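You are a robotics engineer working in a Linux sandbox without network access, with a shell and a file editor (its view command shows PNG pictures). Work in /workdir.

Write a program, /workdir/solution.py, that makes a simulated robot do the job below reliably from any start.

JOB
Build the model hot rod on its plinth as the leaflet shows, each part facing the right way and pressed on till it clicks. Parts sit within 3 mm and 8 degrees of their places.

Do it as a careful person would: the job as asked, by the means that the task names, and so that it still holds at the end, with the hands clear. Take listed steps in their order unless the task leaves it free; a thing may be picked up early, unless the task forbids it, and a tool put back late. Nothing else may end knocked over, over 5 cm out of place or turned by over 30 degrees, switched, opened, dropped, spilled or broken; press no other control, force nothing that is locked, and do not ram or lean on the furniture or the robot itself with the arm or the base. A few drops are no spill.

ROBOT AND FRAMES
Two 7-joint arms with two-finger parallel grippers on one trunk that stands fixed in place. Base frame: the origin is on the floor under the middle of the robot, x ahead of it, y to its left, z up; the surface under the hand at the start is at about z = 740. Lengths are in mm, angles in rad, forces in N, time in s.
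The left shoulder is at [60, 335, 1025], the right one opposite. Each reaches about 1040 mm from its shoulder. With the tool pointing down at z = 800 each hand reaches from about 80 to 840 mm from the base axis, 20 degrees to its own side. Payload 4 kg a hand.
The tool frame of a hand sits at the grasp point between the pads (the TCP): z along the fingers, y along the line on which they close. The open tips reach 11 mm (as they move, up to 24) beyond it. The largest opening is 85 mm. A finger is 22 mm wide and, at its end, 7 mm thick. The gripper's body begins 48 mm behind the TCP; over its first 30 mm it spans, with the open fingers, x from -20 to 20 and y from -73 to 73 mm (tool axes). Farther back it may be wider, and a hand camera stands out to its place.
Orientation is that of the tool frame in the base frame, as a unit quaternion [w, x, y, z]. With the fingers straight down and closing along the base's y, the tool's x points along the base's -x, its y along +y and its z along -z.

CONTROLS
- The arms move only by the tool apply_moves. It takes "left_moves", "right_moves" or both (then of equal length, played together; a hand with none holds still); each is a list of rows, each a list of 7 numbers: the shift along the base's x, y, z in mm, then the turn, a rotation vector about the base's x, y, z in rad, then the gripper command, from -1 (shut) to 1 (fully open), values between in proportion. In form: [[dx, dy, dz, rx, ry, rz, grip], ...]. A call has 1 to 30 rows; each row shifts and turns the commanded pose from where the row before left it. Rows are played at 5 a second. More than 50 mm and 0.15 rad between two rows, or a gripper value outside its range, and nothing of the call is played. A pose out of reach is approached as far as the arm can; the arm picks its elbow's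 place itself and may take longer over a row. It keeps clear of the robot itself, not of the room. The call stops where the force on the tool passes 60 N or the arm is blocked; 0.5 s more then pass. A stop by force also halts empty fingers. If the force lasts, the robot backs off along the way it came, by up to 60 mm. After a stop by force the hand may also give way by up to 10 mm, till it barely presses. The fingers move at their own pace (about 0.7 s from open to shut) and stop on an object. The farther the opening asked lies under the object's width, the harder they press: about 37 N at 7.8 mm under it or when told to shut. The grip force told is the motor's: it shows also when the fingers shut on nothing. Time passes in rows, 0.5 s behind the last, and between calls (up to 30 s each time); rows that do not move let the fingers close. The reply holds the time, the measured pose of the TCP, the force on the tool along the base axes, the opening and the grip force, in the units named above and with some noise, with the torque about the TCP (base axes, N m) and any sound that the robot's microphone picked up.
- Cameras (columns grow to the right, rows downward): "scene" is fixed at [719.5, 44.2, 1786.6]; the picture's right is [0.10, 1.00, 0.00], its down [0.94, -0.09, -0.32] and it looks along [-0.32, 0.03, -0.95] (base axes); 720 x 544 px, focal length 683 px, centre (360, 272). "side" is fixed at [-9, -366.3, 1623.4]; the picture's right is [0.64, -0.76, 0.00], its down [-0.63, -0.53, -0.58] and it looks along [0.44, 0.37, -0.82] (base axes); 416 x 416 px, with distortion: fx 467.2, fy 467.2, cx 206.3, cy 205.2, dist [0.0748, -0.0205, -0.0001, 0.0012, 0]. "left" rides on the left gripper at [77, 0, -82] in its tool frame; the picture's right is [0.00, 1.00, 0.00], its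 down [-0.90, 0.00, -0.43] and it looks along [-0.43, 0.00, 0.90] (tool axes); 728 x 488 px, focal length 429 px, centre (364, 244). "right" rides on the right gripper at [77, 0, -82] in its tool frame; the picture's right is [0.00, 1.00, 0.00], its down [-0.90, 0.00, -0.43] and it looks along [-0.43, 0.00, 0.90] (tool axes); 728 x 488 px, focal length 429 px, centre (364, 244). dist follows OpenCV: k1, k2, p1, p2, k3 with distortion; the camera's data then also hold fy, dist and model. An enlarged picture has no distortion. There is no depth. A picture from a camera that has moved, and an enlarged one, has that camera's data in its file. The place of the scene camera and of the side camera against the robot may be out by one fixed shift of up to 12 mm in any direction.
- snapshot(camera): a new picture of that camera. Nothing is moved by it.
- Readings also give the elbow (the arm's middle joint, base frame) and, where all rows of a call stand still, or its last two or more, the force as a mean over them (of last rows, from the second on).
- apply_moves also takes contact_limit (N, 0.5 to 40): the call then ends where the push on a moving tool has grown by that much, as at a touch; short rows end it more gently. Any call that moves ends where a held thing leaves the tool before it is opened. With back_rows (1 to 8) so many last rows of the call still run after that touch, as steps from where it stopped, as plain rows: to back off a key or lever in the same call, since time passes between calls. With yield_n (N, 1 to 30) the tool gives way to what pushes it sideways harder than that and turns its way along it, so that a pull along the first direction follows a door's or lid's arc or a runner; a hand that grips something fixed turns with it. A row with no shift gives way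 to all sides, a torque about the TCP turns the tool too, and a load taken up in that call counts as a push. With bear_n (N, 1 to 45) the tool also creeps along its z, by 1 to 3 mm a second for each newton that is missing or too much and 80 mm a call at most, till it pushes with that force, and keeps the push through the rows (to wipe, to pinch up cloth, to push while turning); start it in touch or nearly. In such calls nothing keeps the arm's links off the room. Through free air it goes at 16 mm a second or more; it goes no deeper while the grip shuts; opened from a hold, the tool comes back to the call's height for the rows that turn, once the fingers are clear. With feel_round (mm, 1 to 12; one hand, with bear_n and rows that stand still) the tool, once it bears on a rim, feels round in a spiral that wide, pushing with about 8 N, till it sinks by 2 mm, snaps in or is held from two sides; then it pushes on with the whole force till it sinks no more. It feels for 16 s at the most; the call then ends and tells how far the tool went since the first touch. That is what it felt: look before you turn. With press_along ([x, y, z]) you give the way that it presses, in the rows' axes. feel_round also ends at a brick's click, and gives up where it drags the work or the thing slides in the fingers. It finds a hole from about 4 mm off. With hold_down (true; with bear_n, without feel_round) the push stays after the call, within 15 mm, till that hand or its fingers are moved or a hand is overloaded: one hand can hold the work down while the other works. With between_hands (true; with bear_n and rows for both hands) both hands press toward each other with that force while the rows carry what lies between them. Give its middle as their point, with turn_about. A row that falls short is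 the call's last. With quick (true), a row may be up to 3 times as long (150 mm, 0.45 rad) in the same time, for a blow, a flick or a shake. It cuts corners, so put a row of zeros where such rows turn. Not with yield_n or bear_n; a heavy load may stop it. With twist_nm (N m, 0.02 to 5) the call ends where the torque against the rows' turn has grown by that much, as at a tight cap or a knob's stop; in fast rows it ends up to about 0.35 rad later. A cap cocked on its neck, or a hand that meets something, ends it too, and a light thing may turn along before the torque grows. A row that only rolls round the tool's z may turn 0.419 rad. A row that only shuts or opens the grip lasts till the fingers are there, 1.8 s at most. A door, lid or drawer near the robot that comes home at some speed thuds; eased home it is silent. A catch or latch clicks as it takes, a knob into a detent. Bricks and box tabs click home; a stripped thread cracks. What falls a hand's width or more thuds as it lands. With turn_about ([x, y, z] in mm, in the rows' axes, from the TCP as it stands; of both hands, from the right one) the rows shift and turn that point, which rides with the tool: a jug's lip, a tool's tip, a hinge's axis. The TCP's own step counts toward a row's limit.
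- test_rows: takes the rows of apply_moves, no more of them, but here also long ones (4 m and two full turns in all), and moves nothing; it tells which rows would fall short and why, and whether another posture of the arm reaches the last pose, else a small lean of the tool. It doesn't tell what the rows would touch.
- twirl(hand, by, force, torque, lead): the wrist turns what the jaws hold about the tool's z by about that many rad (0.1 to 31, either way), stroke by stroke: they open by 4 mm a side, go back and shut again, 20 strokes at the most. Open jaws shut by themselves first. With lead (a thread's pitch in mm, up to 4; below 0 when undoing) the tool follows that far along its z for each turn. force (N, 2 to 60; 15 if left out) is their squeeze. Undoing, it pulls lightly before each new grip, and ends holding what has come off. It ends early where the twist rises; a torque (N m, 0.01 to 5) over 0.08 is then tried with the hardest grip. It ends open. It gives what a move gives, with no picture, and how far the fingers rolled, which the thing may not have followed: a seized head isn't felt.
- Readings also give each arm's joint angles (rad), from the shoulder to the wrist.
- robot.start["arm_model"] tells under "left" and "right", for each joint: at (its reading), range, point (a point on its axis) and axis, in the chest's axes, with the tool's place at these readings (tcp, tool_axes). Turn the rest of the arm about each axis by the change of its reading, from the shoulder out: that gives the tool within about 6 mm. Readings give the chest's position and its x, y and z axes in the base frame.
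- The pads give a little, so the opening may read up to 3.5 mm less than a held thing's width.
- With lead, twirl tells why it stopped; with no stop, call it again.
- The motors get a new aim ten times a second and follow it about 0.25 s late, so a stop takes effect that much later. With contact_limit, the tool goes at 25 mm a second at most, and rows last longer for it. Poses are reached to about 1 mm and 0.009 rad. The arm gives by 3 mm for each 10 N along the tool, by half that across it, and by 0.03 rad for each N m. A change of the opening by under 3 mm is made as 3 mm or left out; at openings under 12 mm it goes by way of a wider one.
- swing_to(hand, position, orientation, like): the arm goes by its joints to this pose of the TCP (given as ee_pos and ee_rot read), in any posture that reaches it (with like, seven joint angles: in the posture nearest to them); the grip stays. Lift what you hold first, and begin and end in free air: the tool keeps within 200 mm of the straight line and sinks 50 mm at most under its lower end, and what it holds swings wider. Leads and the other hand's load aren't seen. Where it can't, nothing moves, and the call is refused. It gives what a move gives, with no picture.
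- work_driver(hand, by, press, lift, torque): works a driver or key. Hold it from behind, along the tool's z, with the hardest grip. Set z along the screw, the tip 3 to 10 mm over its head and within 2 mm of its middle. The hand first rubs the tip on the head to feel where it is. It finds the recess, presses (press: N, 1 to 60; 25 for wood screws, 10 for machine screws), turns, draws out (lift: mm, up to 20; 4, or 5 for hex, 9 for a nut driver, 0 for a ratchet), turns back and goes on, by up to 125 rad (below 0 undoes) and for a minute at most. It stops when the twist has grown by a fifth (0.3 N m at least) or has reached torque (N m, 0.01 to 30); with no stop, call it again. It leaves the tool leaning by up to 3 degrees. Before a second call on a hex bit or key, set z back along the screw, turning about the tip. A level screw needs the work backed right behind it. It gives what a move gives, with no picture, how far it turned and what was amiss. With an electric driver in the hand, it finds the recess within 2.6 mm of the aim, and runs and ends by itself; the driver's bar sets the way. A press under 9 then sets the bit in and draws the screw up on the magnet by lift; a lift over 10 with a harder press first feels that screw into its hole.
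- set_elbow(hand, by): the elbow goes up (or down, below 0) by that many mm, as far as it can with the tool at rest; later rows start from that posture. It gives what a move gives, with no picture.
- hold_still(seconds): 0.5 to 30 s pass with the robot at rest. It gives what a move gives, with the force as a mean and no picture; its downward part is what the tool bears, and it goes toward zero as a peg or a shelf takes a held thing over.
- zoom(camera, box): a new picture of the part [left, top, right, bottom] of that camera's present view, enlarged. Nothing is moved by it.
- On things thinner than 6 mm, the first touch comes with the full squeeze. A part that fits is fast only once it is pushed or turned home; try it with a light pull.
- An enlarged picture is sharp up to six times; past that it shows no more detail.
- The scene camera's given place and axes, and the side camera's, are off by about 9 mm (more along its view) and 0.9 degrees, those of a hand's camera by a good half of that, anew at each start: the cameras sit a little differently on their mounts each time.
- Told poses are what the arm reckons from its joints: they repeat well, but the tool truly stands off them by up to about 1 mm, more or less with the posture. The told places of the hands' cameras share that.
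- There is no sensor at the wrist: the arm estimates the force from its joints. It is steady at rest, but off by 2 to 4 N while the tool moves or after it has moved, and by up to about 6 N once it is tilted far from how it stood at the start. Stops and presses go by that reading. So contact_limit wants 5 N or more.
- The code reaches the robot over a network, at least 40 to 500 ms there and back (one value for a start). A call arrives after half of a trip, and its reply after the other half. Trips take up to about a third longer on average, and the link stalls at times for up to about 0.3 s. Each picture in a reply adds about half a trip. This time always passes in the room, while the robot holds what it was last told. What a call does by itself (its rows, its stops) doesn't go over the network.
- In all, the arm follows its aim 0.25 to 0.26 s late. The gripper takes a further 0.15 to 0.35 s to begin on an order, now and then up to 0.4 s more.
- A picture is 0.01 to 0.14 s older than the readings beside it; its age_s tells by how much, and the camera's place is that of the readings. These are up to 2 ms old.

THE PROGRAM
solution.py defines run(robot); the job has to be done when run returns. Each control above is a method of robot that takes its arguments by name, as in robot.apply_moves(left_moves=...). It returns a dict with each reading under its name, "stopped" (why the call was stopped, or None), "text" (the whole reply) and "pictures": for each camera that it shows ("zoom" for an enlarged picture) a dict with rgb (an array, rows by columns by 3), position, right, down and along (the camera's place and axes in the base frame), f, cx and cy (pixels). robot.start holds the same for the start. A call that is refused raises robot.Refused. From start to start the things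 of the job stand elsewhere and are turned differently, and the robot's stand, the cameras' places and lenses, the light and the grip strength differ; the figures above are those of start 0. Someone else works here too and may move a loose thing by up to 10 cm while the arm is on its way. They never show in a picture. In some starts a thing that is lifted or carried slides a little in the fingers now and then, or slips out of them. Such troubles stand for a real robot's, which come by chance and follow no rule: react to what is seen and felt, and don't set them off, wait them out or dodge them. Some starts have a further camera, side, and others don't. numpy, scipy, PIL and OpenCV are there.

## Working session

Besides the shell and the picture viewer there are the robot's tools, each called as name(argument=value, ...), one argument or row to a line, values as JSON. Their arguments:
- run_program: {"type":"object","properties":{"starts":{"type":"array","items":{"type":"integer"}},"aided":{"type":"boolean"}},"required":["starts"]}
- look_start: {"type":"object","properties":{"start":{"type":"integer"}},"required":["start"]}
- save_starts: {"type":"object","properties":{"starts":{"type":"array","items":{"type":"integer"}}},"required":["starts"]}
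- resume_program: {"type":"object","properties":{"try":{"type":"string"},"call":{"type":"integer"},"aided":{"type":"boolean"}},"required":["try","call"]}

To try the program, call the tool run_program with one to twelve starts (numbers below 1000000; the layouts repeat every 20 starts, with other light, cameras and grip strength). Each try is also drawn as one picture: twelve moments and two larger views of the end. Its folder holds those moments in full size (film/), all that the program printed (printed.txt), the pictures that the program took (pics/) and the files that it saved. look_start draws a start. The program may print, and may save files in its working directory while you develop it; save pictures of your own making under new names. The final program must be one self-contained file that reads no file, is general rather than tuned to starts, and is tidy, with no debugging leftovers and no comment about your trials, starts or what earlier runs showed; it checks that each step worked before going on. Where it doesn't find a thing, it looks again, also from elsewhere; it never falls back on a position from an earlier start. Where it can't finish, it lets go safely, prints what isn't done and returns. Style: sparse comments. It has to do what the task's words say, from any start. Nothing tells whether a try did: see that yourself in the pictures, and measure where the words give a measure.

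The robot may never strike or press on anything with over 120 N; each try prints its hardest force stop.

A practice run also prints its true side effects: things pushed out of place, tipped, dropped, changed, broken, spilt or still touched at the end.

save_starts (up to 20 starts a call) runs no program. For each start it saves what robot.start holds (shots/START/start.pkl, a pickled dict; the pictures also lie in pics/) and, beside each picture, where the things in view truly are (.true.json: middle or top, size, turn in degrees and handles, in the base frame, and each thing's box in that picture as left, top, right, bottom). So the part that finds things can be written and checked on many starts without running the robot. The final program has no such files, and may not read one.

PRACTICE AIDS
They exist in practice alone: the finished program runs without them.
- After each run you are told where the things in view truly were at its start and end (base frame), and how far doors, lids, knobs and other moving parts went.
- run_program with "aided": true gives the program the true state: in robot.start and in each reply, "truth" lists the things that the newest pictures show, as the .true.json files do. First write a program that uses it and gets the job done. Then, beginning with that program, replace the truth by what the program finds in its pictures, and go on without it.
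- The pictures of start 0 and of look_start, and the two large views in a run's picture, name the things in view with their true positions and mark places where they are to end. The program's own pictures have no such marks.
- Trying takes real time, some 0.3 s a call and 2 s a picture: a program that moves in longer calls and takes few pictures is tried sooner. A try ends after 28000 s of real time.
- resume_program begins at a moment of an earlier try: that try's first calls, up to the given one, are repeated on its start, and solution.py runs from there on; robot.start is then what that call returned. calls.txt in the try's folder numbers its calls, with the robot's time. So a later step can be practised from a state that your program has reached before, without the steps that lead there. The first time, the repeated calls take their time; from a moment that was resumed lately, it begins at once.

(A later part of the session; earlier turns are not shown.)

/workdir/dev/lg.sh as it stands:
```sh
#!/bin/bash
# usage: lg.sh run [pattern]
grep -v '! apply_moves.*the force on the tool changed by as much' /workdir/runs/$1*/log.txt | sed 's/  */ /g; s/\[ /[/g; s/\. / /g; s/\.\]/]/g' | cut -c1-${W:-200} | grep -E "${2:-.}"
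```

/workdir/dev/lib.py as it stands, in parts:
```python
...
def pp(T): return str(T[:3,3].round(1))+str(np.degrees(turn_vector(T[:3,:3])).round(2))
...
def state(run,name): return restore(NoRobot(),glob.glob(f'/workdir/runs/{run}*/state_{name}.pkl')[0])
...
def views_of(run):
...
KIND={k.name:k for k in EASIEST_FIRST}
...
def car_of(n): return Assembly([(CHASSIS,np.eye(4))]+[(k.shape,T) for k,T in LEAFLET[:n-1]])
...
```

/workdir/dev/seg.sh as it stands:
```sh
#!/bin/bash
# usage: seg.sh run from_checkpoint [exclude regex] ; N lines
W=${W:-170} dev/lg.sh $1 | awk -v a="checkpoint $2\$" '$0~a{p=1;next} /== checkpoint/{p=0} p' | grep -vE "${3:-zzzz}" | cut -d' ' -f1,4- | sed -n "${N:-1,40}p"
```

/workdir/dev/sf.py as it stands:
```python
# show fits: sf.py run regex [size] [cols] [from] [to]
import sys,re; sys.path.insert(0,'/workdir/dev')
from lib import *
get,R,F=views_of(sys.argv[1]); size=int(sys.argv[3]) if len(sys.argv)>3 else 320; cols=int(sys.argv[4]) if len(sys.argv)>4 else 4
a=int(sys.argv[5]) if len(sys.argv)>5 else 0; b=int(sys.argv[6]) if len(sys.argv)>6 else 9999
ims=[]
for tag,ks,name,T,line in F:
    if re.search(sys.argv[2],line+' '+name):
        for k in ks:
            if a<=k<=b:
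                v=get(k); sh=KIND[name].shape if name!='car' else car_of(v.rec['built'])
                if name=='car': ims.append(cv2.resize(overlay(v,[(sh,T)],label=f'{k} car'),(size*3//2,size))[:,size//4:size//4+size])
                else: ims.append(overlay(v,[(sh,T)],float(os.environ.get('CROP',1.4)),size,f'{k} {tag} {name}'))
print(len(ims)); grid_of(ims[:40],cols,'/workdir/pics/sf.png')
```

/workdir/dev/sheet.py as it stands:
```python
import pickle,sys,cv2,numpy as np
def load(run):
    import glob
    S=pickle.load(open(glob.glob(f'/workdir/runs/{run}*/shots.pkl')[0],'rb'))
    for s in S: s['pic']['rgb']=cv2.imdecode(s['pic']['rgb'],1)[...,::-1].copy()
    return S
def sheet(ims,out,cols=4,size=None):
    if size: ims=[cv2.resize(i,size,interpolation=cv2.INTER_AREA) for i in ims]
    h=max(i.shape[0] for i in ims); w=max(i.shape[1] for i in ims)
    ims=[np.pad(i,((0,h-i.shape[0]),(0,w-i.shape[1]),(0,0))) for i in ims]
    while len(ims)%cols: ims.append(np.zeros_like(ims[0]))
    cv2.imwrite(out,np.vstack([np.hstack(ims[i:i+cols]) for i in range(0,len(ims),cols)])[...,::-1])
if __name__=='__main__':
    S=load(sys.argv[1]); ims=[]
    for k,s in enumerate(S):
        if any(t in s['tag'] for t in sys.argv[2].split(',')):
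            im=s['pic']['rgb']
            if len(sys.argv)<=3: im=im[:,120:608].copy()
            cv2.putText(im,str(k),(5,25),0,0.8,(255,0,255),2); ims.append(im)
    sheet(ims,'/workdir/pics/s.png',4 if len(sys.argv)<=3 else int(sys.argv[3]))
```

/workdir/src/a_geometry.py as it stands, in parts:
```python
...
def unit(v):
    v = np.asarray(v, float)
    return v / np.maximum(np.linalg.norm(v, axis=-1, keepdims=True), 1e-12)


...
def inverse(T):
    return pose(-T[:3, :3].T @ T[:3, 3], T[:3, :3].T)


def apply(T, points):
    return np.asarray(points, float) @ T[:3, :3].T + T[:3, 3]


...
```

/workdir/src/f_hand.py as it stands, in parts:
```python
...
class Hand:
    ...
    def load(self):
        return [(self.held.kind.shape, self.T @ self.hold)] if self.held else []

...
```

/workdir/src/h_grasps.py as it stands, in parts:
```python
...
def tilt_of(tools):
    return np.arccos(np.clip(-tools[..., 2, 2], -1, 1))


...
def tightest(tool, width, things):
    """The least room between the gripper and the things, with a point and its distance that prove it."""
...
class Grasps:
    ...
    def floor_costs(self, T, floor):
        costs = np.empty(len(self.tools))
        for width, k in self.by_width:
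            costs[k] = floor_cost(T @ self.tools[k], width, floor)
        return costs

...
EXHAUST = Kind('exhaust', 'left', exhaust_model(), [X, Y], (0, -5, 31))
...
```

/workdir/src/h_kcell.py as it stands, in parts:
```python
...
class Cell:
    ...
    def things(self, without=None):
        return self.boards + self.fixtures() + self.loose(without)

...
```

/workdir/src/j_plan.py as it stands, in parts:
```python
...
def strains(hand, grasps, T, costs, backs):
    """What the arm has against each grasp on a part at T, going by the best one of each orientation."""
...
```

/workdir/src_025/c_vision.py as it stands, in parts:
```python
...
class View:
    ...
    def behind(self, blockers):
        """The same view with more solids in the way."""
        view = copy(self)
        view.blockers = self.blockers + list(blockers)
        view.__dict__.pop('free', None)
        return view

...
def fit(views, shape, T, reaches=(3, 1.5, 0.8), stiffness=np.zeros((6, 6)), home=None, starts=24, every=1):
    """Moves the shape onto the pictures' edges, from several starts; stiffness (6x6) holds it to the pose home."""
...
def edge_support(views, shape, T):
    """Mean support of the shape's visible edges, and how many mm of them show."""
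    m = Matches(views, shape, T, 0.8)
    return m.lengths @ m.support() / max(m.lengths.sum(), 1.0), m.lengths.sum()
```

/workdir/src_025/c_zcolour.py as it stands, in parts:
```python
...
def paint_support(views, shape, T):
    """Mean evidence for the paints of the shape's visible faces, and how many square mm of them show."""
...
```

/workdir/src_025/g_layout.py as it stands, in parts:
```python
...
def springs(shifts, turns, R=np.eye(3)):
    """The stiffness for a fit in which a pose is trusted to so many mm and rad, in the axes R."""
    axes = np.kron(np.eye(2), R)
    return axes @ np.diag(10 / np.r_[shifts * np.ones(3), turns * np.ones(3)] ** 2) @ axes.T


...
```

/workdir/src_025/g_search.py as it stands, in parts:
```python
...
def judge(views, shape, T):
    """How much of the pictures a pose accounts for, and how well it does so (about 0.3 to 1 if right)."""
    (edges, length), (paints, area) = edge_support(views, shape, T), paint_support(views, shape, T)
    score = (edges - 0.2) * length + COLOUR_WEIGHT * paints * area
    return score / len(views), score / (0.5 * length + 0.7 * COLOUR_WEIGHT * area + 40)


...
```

```bash
cd /workdir; N=1,75 W=175 dev/seg.sh 026_start9 m12 'carry|examine'
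```

```text
1069 v177 plan steering column right 28.31 up [0.01 0.99 0.12] tilt 0.86 w 14.40 room 12.00 [0 0.26 0.97]
1077 v179 plan steering column right 27.94 up [0 0.99 0.13] tilt 0.31 w 14.40 room 12.00 [0 0.26 0.97]
1082 v179 grip 15.20 14.40 43.20 [0.3 -0.6 1.3]
1087 v179 ! swing_to stopped (right hand): the held thing left the tool; the commanded pose is now the measured one thud
1087 v179 TROUBLE the right arm was stopped: stopped (right hand): the held thing left the tool; the commanded pose is now the measured one
1115 v183 found steering column [332.3 -424.3 747.4][48 65 -62]
1122 v185 plan steering column right 18.53 up [-0.97 -0 0.24] tilt 61.14 w 22.72 room 12.00 None
1129 v187 plan steering column right 18.35 up [-0.97 -0 0.24] tilt 61.21 w 22.72 room 12.00 None
1134 v187 grip 22.90 22.72 43.70 [2.1 -1.3 -0.2]
1141 v188 hold (0.48 0.48 0.38) 0.48 [-0.65 -0.19 -0.4 ] [0.2 4 -0.2]
1142 v189 car 0.56 (0.56) [-0.64 -1.56 -0.01] [-0.05 -0.04 0.02]
1146 v190 hold (0.50 0.48 0.40) 0.50 [-0.01 -0.03 -0.01] [-0.03 0.06 0.01]
1147 v191 car 0.56 (0.56) [0.23 0.34 -0 ] [0.03 0.07 -0.06]
1149 v191 off [0 0] [0.12 0.24 -0.29] [0.5 0.2 2.2] tilt 19.11
1154 v191 fed 3.01 [0.8 0.1 3 ] [-1.7 -1.7 11.3]
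1154 v191 MISSED steering column
1157 v192 hold (0.46 0.44 0.35) 0.46 [-0.09 0.01 -0.06] [0.09 -0.05 -0.05]
1158 v193 car 0.57 (0.57) [-0.12 -0.1 -0.09] [-0.01 0.01 0.01]
1160 v193 off [1.4 0 ] [-0.57 1.14 0.58] [-1.6 0.9 0.8] tilt 19.07
1164 v193 fed 3.38 [0.5 0.4 3.4] [-3.4 -1.8 11.5]
1164 v193 MISSED steering column
1167 v194 hold (0.45 0.43 0.36) 0.45 [-0.08 -0 -0.05] [0.08 0.05 -0.04]
1168 v195 car 0.56 (0.56) [-0.89 0.02 0 ] [-0.01 0.01 -0.14]
1170 v195 off [-1.4 0 ] [-0.11 -0.24 0.36] [1 -0.4 0.6] tilt 19.12
1174 v195 fed 4.86 [1.1 0.7 4.9] [-0.7 -1.3 12 ]
1174 v195 MISSED steering column
1177 v196 hold (0.45 0.43 0.35) 0.45 [-0.01 -0.01 -0 ] [-0.05 -0 0.01]
1178 v197 car 0.56 (0.56) [-0.17 -0.08 0.08] [-0 -0.01 -0.03]
1180 v197 off [0 1.4] [-0.47 0.12 0.29] [1.4 -0.2 1.6] tilt 19.10
1184 v197 fed 3.39 [0.4 0.6 3.4] [1.3 0.2 10.7]
1184 v197 MISSED steering column
1187 v198 hold (0.42 0.41 0.35) 0.42 [-0.03 -0.04 -0.01] [-0.05 0.03 0 ]
1188 v199 car 0.56 (0.56) [0.03 -0.22 0.12] [0.01 -0 -0.02]
1190 v199 off [0 -1.4] [0.34 0.12 0.09] [0.5 0 1.6] tilt 19.13
1194 v199 fed 4.39 [0.7 0.2 4.4] [0.3 0.5 12.9]
1194 v199 MISSED steering column
1197 v200 hold (0.44 0.39 0.29) 0.44 [-0.06 -0.03 -0.04] [-0.05 0.03 0.01]
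1198 v201 car 0.56 (0.56) [0.06 0.06 -0.21] [-0.01 0.01 0.02]
1200 v201 off [0 0] [-0.08 0.1 -0.84] [0.9 0.8 0.2] tilt 19.17
1204 v201 fed 3.56 [0.8 -0.3 3.6] [0.6 -1.4 10.3]
1204 v201 MISSED steering column
1207 v202 hold (0.43 0.39 0.33) 0.43 [0.06 -0.05 0.04] [-0.02 0.1 -0.01]
1208 v203 car 0.56 (0.56) [-0.12 -0.04 -0.05] [0.01 -0.01 -0 ]
1210 v203 off [1.4 1.4] [-0.19 0.23 -0.23] [-1.2 1.1 2 ] tilt 19.26
1214 v203 fed 4.17 [0.7 0.8 4.2] [-2.7 -0.8 11.8]
1214 v203 MISSED steering column
1217 v204 hold (0.37 0.41 0.34) 0.42 [-6.7 -0.5 10.3] [-0.3 5.2 -0 ]
1218 v205 car 0.56 (0.56) [-0.31 0.22 -0.05] [-0.02 -0 -0.04]
1220 v205 off [-1.4 -1.4] [-0.51 0.93 1.34] [-3.4 -0.3 3.5] tilt 24.48
1222 v205 fed -0.06 [0.8 -0.67 -0.06] [-0.6 0.9 0.2]
1233 v205 press [-0.6 3.1 6.9 10.4 13.7 17.1 20.5 23.2 26.5 29.1 30.3] [-1.2 -0.6 33.8] 22.90
1236 v206 hold (0.38 0.38 0.28) 0.39 [44.5 0.1 -20.6] [0.1 73.7 -0.3]
1237 v207 car 0.55 (0.55) [-1.39 -0.11 0.19] [0.05 0 -0.23]
1237 v207 on peg? [-67.2 -4.8 16.6] 74.34
1240 v208 hold (0.42 0.42 0.33) 0.46 [8.1 -0.8 12.7] [-0.14 1.27 0.22]
1241 v209 car 0.56 (0.56) [-0.05 0.02 -0.02] [-0.04 -0 -0.04]
1241 v209 TROUBLE the fingers have no room to put the steering column on
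1248 v210 hold (0.13 0.12 0.02) 0.35 [-12.9 -0 -76.9] [-0 92.9 -0 ]
1251 v211 hold (0.32 0.36 0.24) 0.50 [-28.2 0 -13.9] [0 23.2 -0 ]
1254 v212 hold (0.17 0.13 0.07) 0.36 [31.8 0.1 1.3] [-0 -26.7 -0 ]
1255 v212 TROUBLE the right hand did not get through: stopped in row 4 (right hand): the force on the tool changed by as much as was asked; the commanded pose now 
1262 v213 hold (0.44 0.42 0.32) 0.44 [0.02 0.04 0.01] [-0.03 0.02 0 ]
1263 v213 TROUBLE the right hand did not get through: stopped in row 4 (right hand): the force on the tool changed by as much as was asked; the commanded pose now 
1270 v214 hold (0.42 0.37 0.33) 0.42 [0.01 0 0.01] [-0.01 -0.02 0.01]
1271 v214 TROUBLE the right hand did not get through: stopped in row 3 (right hand): the force on the tool changed by as much as was asked; the commanded pose now 
1278 v215 hold (0.37 0.40 0.34) 0.75 [-21.8 -0 -10.4] [0 21.1 0 ]
1281 v216 hold (0.33 0.30 0.30) 0.40 [6.5 -0 -4.2] [0.01 1.26 0.01]
1284 v217 hold (0.42 0.32 0.29) 0.42 [-0 -0 -0.01] [0 -0.02 0 ]
1285 v217 TROUBLE the right hand did not get through: stopped in row 4 (right hand): the force on the tool changed by as much as was asked; the commanded pose now 
1292 v218 hold (0.34 0.60 0.57) 0.60 [-0.27 -0 -0.99] [0 -1.69 -0 ]
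1295 v219 hold (0.58 0.55 0.47) 0.58 [-0 -0 -0.01] [0 -0.02 0 ]
1296 v219 TROUBLE the right hand did not get through: stopped in row 3 (right hand): the force on the tool changed by as much as was asked; the commanded pose now 
1303 v220 hold (0.40 0.33 0.27) 0.40 [-0 -0 -0] [0 -0 0]
1304 v220 TROUBLE the right hand did not get through: stopped in row 3 (right hand): the force on the tool changed by as much as was asked; the commanded pose now 
1310 v221 hold (0.45 0.48 0.36) 0.48 [0.55 -0.01 2.25] [0.01 2.92 0 ]
```

```bash
cd /workdir; python3 dev/sf.py 026_start9 '^hold' 330 4 188 206 && python3 - <<'E'
import cv2
im=cv2.imread('/workdir/pics/sf.png'); print(im.shape)
cv2.imwrite('/workdir/pics/sf.png',__import__('numpy').hstack([im[:330,:660],im[660:990,:660]]))
E
```

```text
9
(990, 1320, 3)
```

View /workdir/pics/sf.png

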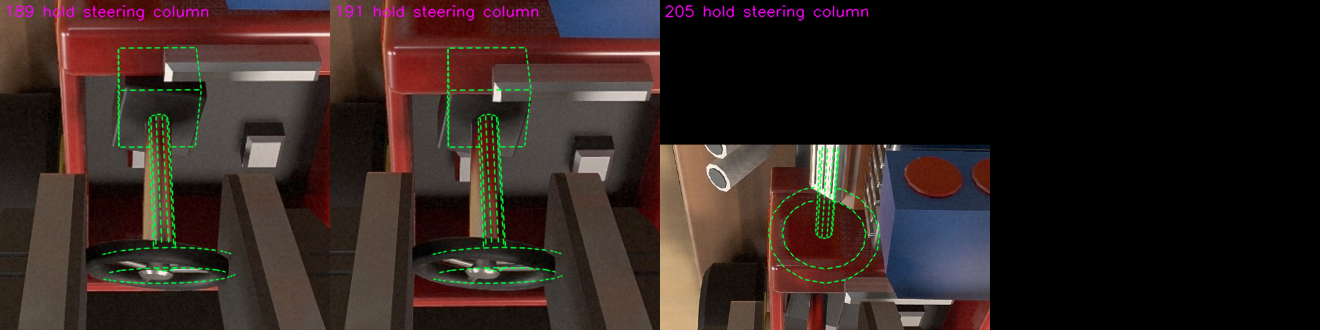

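```bash
cd /workdir; N=1,14 W=175 dev/seg.sh 026_start4 m6 'examine'; echo; N=1,60 W=150 dev/seg.sh 026_start6 m17 'noway|carry'; ls runs/026_start4 runs/026_start4/film
```

```text
635 v99 noway no way to take the exhaust
637 v99 noway no way to take the exhaust
637 v99 plan radiator left 17.25 up [1 0 -0] tilt 30.02 w 34.00 room 5.93 [-0 -0 1]
645 v101 plan radiator left 17.18 up [1 0 0] tilt 29.90 w 34.00 room 6.36 [-0 -0 1]
650 v101 grip 33.80 34.00 32.70 [4.1 1 -0.2]
652 v101 carry 3 [-49 165 129] [109 338 290]
658 v102 hold (0.33 0.46 0.43) 0.46 [0.47 -0.27 0.32] [-0.42 -0.47 -0.24]
660 v102 fed 0.89 [0.38 -0.45 0.89] [0.9 -0.1 4.3]
663 v102 noway no way to take the exhaust
664 v102 noway no way to take the exhaust
664 v102 plan windscreen right 31.59 up [0.99 0 -0.16] tilt 1.81 w 51.40 room 6.84 [0.99 -0 -0.16]
671 v104 plan windscreen right 31.21 up [0.99 0 -0.16] tilt 1.92 w 51.40 room 5.93 [0.99 -0 -0.16]
676 v104 grip 51.80 51.40 32.90 [0.6 -1.1 1.5]
678 v104 carry 2 [45 -450 145] [112 -203 218]

1748 v286 plan roll bar right 4.64 up [-0 -0 1] tilt 0.16 w 44.93 room 12.00 None
1756 v288 examine roll bar 0.85 (1.56 0.00) (341 341 307 306 156 154 132 96 82)
1756 v288 plan roll bar right 4.45 up [0 -0 1] tilt 0.02 w 44.93 room 12.00 None
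1761 v288 grip 45.20 44.93 38.20 [-0.3 0.1 -0.1]
1767 v289 hold (0.37 0.67 0.59) 0.67 [1.2 -0.66 0.83] [0.28 0.13 0.15]
1768 v290 car 0.49 (0.49 0.46 0.43) [-0.05 -0.78 -0.43] [0.07 0.01 -0.02]
1772 v291 hold (0.55 0.53 0.46) 0.55 [-0.09 -0.06 -0.06] [-0.29 0.36 -0.04]
1773 v292 car 0.56 (0.56) [-0.17 -0.41 0 ] [0.01 -0 0.04]
1775 v292 off [0 0] [-0.09 0.01 -0.16] [1.5 -0.6 1.3] tilt 0.87
1780 v292 fed 3.14 [0.6 0.8 3.1] [-2.5 -3.8 13.8]
1780 v292 MISSED roll bar
1783 v293 hold (0.47 0.49 0.40) 0.49 [0.4 0.34 0.27] [0.14 -0.69 -0.11]
1784 v294 car 0.55 (0.55) [0.06 0.18 -0.09] [0.01 0.01 0.05]
1786 v294 off [1.4 0 ] [0.05 -0.18 0.01] [0 -2 0.3] tilt 0.28
1791 v294 fed 5.11 [0.8 0.4 5.1] [-1 -2.1 9.5]
1791 v294 MISSED roll bar
1794 v295 hold (0.53 0.52 0.44) 0.53 [-0.02 -0.06 -0.01] [-0.18 -0.21 0 ]
1795 v296 car 0.55 (0.55) [-0.06 -0.06 0 ] [0.01 -0.02 0.04]
1797 v296 off [-1.4 0 ] [0.07 -0.79 -0.38] [-0.6 0.2 0.8] tilt 0.06
1801 v296 fed 4.52 [0.4 1.9 4.5] [-1.9 -0.3 12.8]
1801 v296 MISSED roll bar
1804 v297 hold (0.32 0.35 0.28) 0.40 [-1 -0 10.1] [0.1 -27.7 0.2]
1805 v298 car 0.56 (0.56) [0.17 0.27 -0.01] [-0.01 0.01 -0.05]
1807 v298 off [0 1.4] [0.8 -0.1 3.1] [1.7 -4.1 6.4] tilt 27.75
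1812 v298 fed -0.86 [1.72 0.42 -0.86] [0.2 -0.4 2.1]
1821 v298 press [-4.2 -2.2 2.4 6.6 10.1 14.6 18.1 17.5 17.1] [2.9 -8.9 23.5] 43.20
1824 v299 hold (0.22 0.24 0.16) 0.36 [16.9 0 7.1] [-0.7 11 0.7]
1825 v300 car 0.49 (0.49 0.47 0.44) [-1.82 0.29 0.33] [-0.03 -0.02 -0.92]
1825 v300 on peg? [-17.1 3.9 -7.5] 10.91
1828 v301 hold (0.29 0.39 0.31) 0.53 [-6.3 -0 4.9] [-0.6 -7.2 1.4]
1829 v302 car 0.21 (0.20 0.21 0.19) [-2.3 2.03 -0.1 ] [0.12 0.01 0.87]
1829 v302 TROUBLE the car is not to be made out
1831 v302 ! apply_moves stopped in row 3 (right hand): the held thing left the tool; the commanded pose is now the measured one thud
1834 v302 TROUBLE the roll bar has slipped out
2456 v398 found roll bar [407.9 -69.8 794.9][21 27 -44]
2462 v400 examine roll bar 0.85 (2.00 0.01) (276 64 50 26 16 9)
2462 v400 plan roll bar right 4.92 up [-0.54 0.14 0.83] tilt 33.62 w 44.93 room 12.00 None
2470 v402 examine roll bar 0.59 (1.35 0.01) (187 -20 -22 -31 -37 -42 -43 -46)
2470 v402 plan roll bar right 4.79 up [-0.53 0.14 0.84] tilt 33.37 w 44.93 room 12.00 None
2475 v402 grip 45.20 44.93 37.50 [-0.6 -0.1 3.6]
2481 v403 hold (0.61 0.66 0.58) 0.66 [0.02 0.55 0.02] [-0.26 -0.1 -0.08]
2482 v404 car 0.14 (0.14 0.14 0.12) [-0.67 0.21 -0.29] [0.05 0.05 0.11]
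2497 v406 refused [-0.02 0.42 -1.08 1.42 -1.58 -0.45 2.08] [0.46 0.33 -0.81 1.29 -2.67 -1.54 1.91]
2505 v407 TROUBLE the car is not to be seen
2511 v407 refused [0.37 0.38 -0.25 1.64 -1.03 -0.03 1.89] [0.31 0.41 0.08 1.86 -0.05 0.87 1.89]
2517 v408 hold (0.29 0.27 0.18) 0.29 [-0.01 0.09 -0.01] [0.08 -0.12 -0.09]
2520 v408 fed 2.56 [0.43 -0.06 2.56] [-1.3 -0.4 5.8]
2523 v408 plan roll bar right 4.46 up [0 0 1] tilt 0.00 w 44.93 room 12.00 None
2530 v410 examine roll bar 0.84 (0.78 2.95) (341 341 340 306 242 242 208 141 138 110 89 78)
2530 v410 plan roll bar right 4.69 up [-0 0 1] tilt 0.26 w 44.93 room 12.00 None
2537 v412 examine roll bar 0.94 (1.23 3.14) (383 383 381 381 344 173 173 141 101 87)
2537 v412 plan roll bar right 4.71 up [-0 -0 1] tilt 0.12 w 44.93 room 12.00 None
2545 v414 examine roll bar 0.83 (1.07 0.01) (339 339 338 306 305 299 176 166 117 77)
2545 v414 plan roll bar right 4.46 up [0 -0 1] tilt 0.12 w 44.93 room 12.00 None
2550 v414 grip 45.20 44.93 37.20 [0.2 0.9 1 ]
2556 v415 hold (0.28 0.27 0.24) 0.31 [-1.79 -0.45 -1.05] [-0.44 -0.21 0.2 ]
2557 v416 car 0.15 (0.15 0.13 0.09) [0.26 1.14 -0.28] [0.05 0.05 0.59]
2572 v418 refused [-0.18 0.59 -1.47 1.36 -1.21 -0.32 2.48] [0.46 0.33 -0.81 1.29 -2.67 -1.54 1.91]
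2581 v419 TROUBLE the car is not to be seen
2585 v419 ! swing_to stopped (right hand): the held thing left the tool; the commanded pose is now the measured one thud
runs/026_start4:
calls.txt
film
film.png
fits.pkl
log.txt
pics
printed.txt
solution.py
state_m0.pkl
state_m1.pkl
state_m2.pkl
state_m3.pkl
state_m4.pkl
state_m5.pkl
state_m6.pkl
views.pkl

runs/026_start4/film:
00_0s.png
01_52s.png
02_99s.png
03_179s.png
04_316s.png
05_483s.png
06_662s.png
07_909s.png
08_1125s.png
09_1383s.png
10_1620s.png
11_1984s.png
```

```bash
cd /workdir; python3 dev/sf.py 026_start6 '^hold' 300 5 288 300 && cp pics/sf.png pics/a.png; python3 - <<'E'
import sys; sys.path.insert(0,'/workdir/dev')
from lib import *
get,R,F=views_of('026_start6')
ims=[cv2.resize(get(k).rgb,(450,300)) for k in (299,301,403)]
get,R,F=views_of('026_start4')
for tag,ks,name,T,line in F:
    if name=='exhaust' and tag=='examine': print(ks,line,T.round(2))
a=cv2.imread('/workdir/pics/a.png')[:300,:1500]
b=np.hstack(ims)[...,::-1]; b=np.pad(b,((0,0),(0,a.shape[1]-b.shape[1]),(0,0)))
cv2.imwrite('/workdir/pics/a.png',np.vstack([a,b]))
E
```

```text
7
[78, 79] examine exhaust 0.66 (1.54 0.00) (362 361 323 172 162 161 155 118) [[  0.96  -0.05   0.29 442.69]
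 [ -0.29  -0.16   0.94 336.82]
 [  0.    -0.99  -0.17 755.84]
 [  0.     0.     0.     1.  ]]
[81, 82] examine exhaust 0.62 (1.28 0.06) (343 343 310 310 310 293 160 85) [[ -1.     0.06  -0.   396.01]
 [ -0.06  -1.     0.   322.93]
 [  0.     0.     1.   748.33]
 [  0.     0.     0.     1.  ]]
[87, 88] examine exhaust 0.53 (1.34 0.01) (258 258 258 255 254 254 209 170 165 135 117) [[  0.84  -0.07   0.54 545.61]
 [  0.55   0.11  -0.83  31.82]
 [  0.     0.99   0.13 746.26]
 [  0.     0.     0.     1.  ]]
[89, 90] examine exhaust 0.61 (0.95 0.02) (339 338 307 203 203 101 101 74 21) [[  0.    -1.     0.   490.45]
 [  1.     0.     0.   365.5 ]
 [ -0.     0.     1.   748.3 ]
 [  0.     0.     0.     1.  ]]
```

View /workdir/pics/a.png

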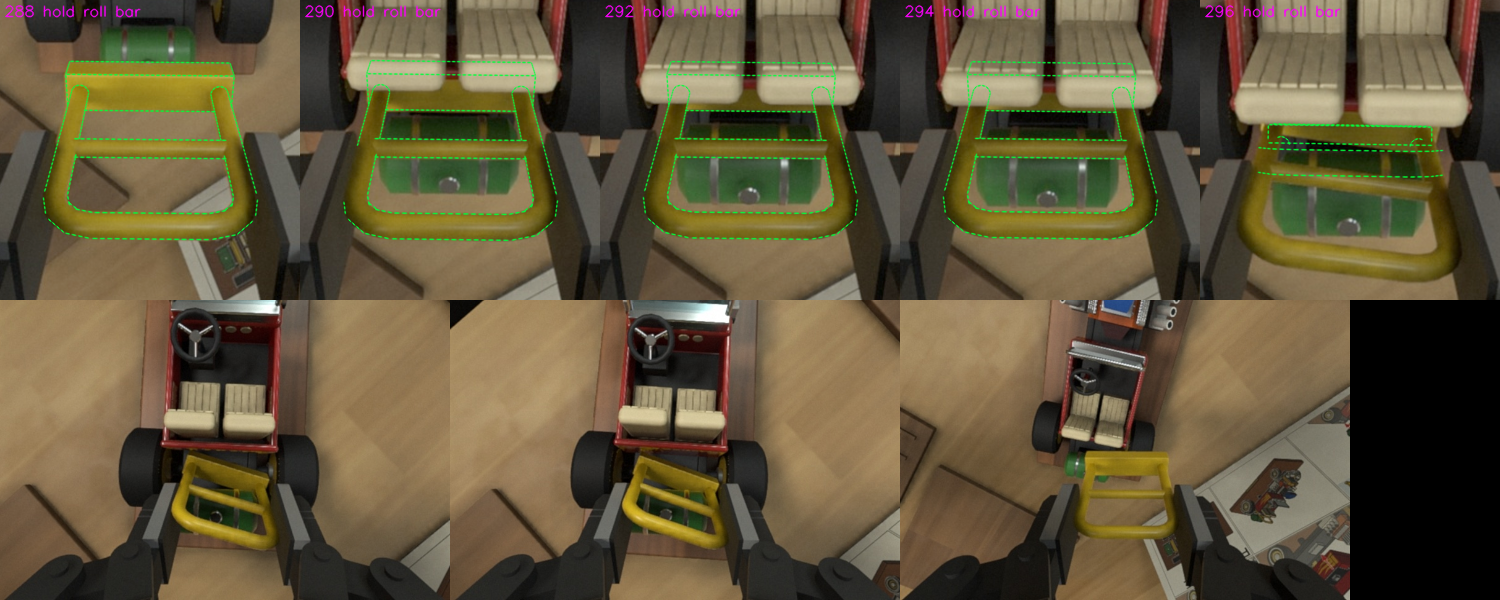

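```bash
cd /workdir; sed -n 70,140p dev/lib.py; cat > /tmp/t6.py <<'E'
import sys; sys.path.insert(0,'/workdir/dev')
from lib import *
c=state('026_start4','m6')
p=[p for p in c.parts if p.kind is EXHAUST][0]
print('plinth',pp(c.plinth),'stand',pp(c.stand)); print('in stand',apply(inverse(c.stand),p.centre),'in plinth',apply(inverse(c.plinth),p.centre), pp(p.T), p.T[2,:3])
g=p.kind.grasps
for h in c.hands.values():
    pick=g.costs+g.floor_costs(p.T,740); print(h.name,'floor ok',np.isfinite(pick).sum())
    ks=np.flatnonzero(np.isfinite(pick))[::7]
    rooms=np.array([tightest(p.T@g.tools[k],g.widths[k],c.things(p))[0] for k in ks]); print(' room>1.2',(rooms>1.2).sum(),'of',len(ks))
    st=strains(h,g,p.T,pick,along_tool); print(' access',np.isfinite(st[ks]).sum(),' both',(np.isfinite(st[ks])&(rooms>1.2)).sum())
    for k,r in list(zip(ks,rooms)):
        if r>1.2: print('  w %.1f tilt %.0f room %.1f strain %.1f'%(g.widths[k],np.degrees(tilt_of(p.T@g.tools[k])),r,st[k]),(p.T@g.tools[k])[:3,0].round(2), 'leave %.1f'%g.leaving[:,k].min())
E
python3 /tmp/t6.py | head -50
```

```text
    for v in V: v.T=v.told@L['corr'][v.hand.name]
    c.views={h:[v for v in V if v.tag=='mat' and v.hand.name==h] for h in HANDS}; c.mats=dict(zip(HANDS,L['boards'][::2]))
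    for h in HANDS:
        g=table_grid(c.plinth[:2,3],(120,400),10); px=[on_grid(v,v.softened,g,TABLE)[on_grid(v,v.free,g,TABLE)>0] for v in V[:6] if v.hand.name==h]
        H[h].wood=np.median(np.vstack(px),0)
    c.truth={}
    for j in glob.glob(f'/workdir/shots/{st%20}/pics/*.true.json'):
        for t in json.load(open(j))['things']: c.truth[(t['name'],tuple(t['centre']))]=t
    c.truth=list(c.truth.values())
    return c
RUNS={}
_src=open('/workdir/dev/dev.py').read()
exec(_src[_src.index("class _Counting"):_src.index("def checkpoint")]); exec(_src[_src.index("def restore"):_src.index("_travel=")]); import pickle as _pk; _N=[0]; _CELL=[None]
class NoRobot:
    start=None; Refused=RuntimeError
def state(run,name): return restore(NoRobot(),glob.glob(f'/workdir/runs/{run}*/state_{name}.pkl')[0])
def _all(f):
    out=[]
    with open(f,'rb') as h:
        while True:
            try: out.append(pickle.load(h))
            except EOFError: return out
def views_of(run):
    d=glob.glob(f'/workdir/runs/{run}*')[0]; R=_all(d+'/views.pkl') if os.path.exists(d+'/views.pkl') else []; cache={}
    def get(k):
        if k not in cache:
            s=R[k]; v=View(dict(s['pic'],rgb=cv2.imdecode(s['pic']['rgb'],1)[...,::-1]),s['corr']); v.hand=H_(s['hand']); v.hand.correction=s['corr']
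            if s['wood'] is not None: v.hand.wood=s['wood']
            v.tool=s['tool']; v.rec=s; v.number=k
            v.blockers=[(fingers(round(s['opening'])),s['tool']),(gripper(round(s['other'][1])),s['other'][0])]; cache[k]=v
        return cache[k]
    return get,R,(_all(d+'/fits.pkl') if os.path.exists(d+'/fits.pkl') else [])
KIND={k.name:k for k in EASIEST_FIRST}
@lru_cache(None)
def car_of(n): return Assembly([(CHASSIS,np.eye(4))]+[(k.shape,T) for k,T in LEAFLET[:n-1]])
def grid_of(ims,cols,out):
    h,w=ims[0].shape[:2]; ims=ims+[np.zeros_like(ims[0])]*(-len(ims)%cols)
    cv2.imwrite(out,np.vstack([np.hstack(ims[i:i+cols]) for i in range(0,len(ims),cols)])[...,::-1])
plinth [403.5  23.5 740. ][-0.08  0.   91.44] stand [568.9  22.4 741.2][0.07 0.12 1.62]
in stand [-14.88  -3.17   5.28] in plinth [  -8.58 -150.44    6.41] [545.6  31.8 746.3][80.29 23.84 27.09] [0.   0.99 0.13]
left floor ok 3069
 room>1.2 0 of 439
 access 330  both 0
right floor ok 3069
 room>1.2 0 of 439
 access 93  both 0
```

View /workdir/runs/026_start4/film/11_1984s.png

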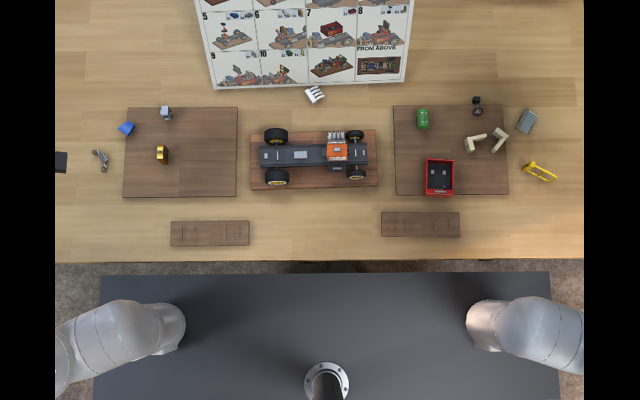

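```bash
cd /workdir; cat > dev/hd2.py <<'E'
import sys,re; sys.path.insert(0,'/workdir/dev')
from lib import *
def newfit(views,shape,T,R):
    ray = np.r_[unit(apply(T, shape.centre) - views[0].eye), 0, 0, 0]; as_far = 150 * np.outer(ray, ray)
    snug, loose, free = springs((0.8, 0.6, 0.8), (0.03, 0.04, 0.03), R), springs((6, 1, 6), (0.05, 0.3, 0.05), R), springs((5, 2, 5), 0.25, R)
    found = [fit(views, shape, T, (2, 1, 0.6), snug + as_far)]
    found += [fit(views, shape, T, (5, 2, 1, 0.6), stiffness, starts=60) for stiffness in (loose + as_far, free+as_far, free)]
    return found
out=[]
for run in sys.argv[1:]:
    get,RR,F=views_of(run)
    for tag,ks,name,T0,line in F:
        if tag!='hold': continue
        v=get(ks[0]); r=v.rec; sh=KIND[name].shape; T=v.tool@r['held'][1]; R=v.tool[:3,:3]
        views=[v.behind([(car_of(r['built']),r['plinth'])])]
        found=newfit(views,sh,T,R)
        rec=dict(run=run,k=ks[0],name=name,w=r['opening'],hold=r['held'][1],old=inverse(v.tool)@T0,found=[inverse(v.tool)@f for f in found],
            e=[edge_support(views,sh,f) for f in found],p=[paint_support(views,sh,f) for f in found],j=[judge(views,sh,f) for f in found])
        out.append(rec)
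pickle.dump(out,open('/tmp/hd2_%s.pkl'%sys.argv[1],'wb'))
E
export OMP_NUM_THREADS=1 OPENBLAS_NUM_THREADS=1
(time python3 dev/hd2.py 026_start0 026_start2 026_start4 026_start5) 2>&1 | tail -3 & (python3 dev/hd2.py 026_start6 026_start7 026_start8 026_start9) ; wait
cat > /tmp/s.py <<'E'
import sys; sys.path.insert(0,'/workdir/dev')
from lib import *
D=pickle.load(open('/tmp/hd2_026_start0.pkl','rb'))+pickle.load(open('/tmp/hd2_026_start6.pkl','rb'))
for n in KIND:
    d=[r for r in D if r['name']==n]
    q=np.array([max(j[1] for j in r['j']) for r in d]); e=np.array([max(j[0] for j in r['e']) for r in d]); p=np.array([r['p'][0][0] for r in d])
    print('%-16s'%n,len(d),'q',np.percentile(q,[0,5,15,50,100]),'e',np.percentile(e,[0,5,15,50]),'p',np.percentile(p,[0,15,50]))
E
python3 /tmp/s.py
```

```text
real	0m49.050s
user	0m48.012s
sys	0m0.537s
body             12 q [0.64 0.67 0.72 0.78 0.89] e [0.56 0.57 0.58 0.65] p [0.37 0.38 0.48]
engine block     21 q [0.74 0.76 0.78 0.82 0.88] e [0.6  0.61 0.62 0.66] p [0.4  0.47 0.58]
air scoop        44 q [0.34 0.37 0.52 0.67 0.93] e [0.33 0.4  0.47 0.64] p [0.08 0.37 0.67]
radiator         25 q [-0.13  0.45  0.54  0.69  0.87] e [0.18 0.63 0.67 0.73] p [-0.3   0.06  0.28]
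tank             50 q [0.61 0.68 0.73 0.81 0.89] e [0.55 0.64 0.66 0.72] p [0.09 0.36 0.52]
roll bar         26 q [0.1  0.34 0.8  0.86 0.94] e [0.32 0.48 0.67 0.71] p [-0.37  0.33  0.54]
wide wheel       36 q [0.69 0.73 0.84 0.9  1.  ] e [0.72 0.74 0.75 0.78] p [-0.06  0.25  0.41]
narrow wheel     40 q [0.63 0.74 0.78 0.89 0.97] e [0.72 0.77 0.78 0.8 ] p [-0.15 -0.08  0.3 ]
exhaust          70 q [0.55 0.57 0.61 0.66 0.78] e [0.46 0.5  0.53 0.58] p [-0.23  0.29  0.5 ]
seat             39 q [0.48 0.62 0.66 0.71 0.86] e [0.54 0.62 0.64 0.69] p [-0.09  0.16  0.28]
blower           25 q [0.63 0.73 0.79 0.83 0.95] e [0.55 0.65 0.67 0.7 ] p [0.51 0.6  0.7 ]
windscreen       19 q [0.73 0.76 0.81 0.86 0.98] e [0.65 0.67 0.69 0.7 ] p [0.37 0.53 0.66]
headlamp bar     52 q [0.43 0.48 0.52 0.65 0.8 ] e [0.5  0.54 0.59 0.66] p [0.12 0.2  0.4 ]
steering column  49 q [-0.14  0.08  0.14  0.43  0.83] e [0.14 0.38 0.44 0.53] p [-0.5  -0.19  0.02]
```

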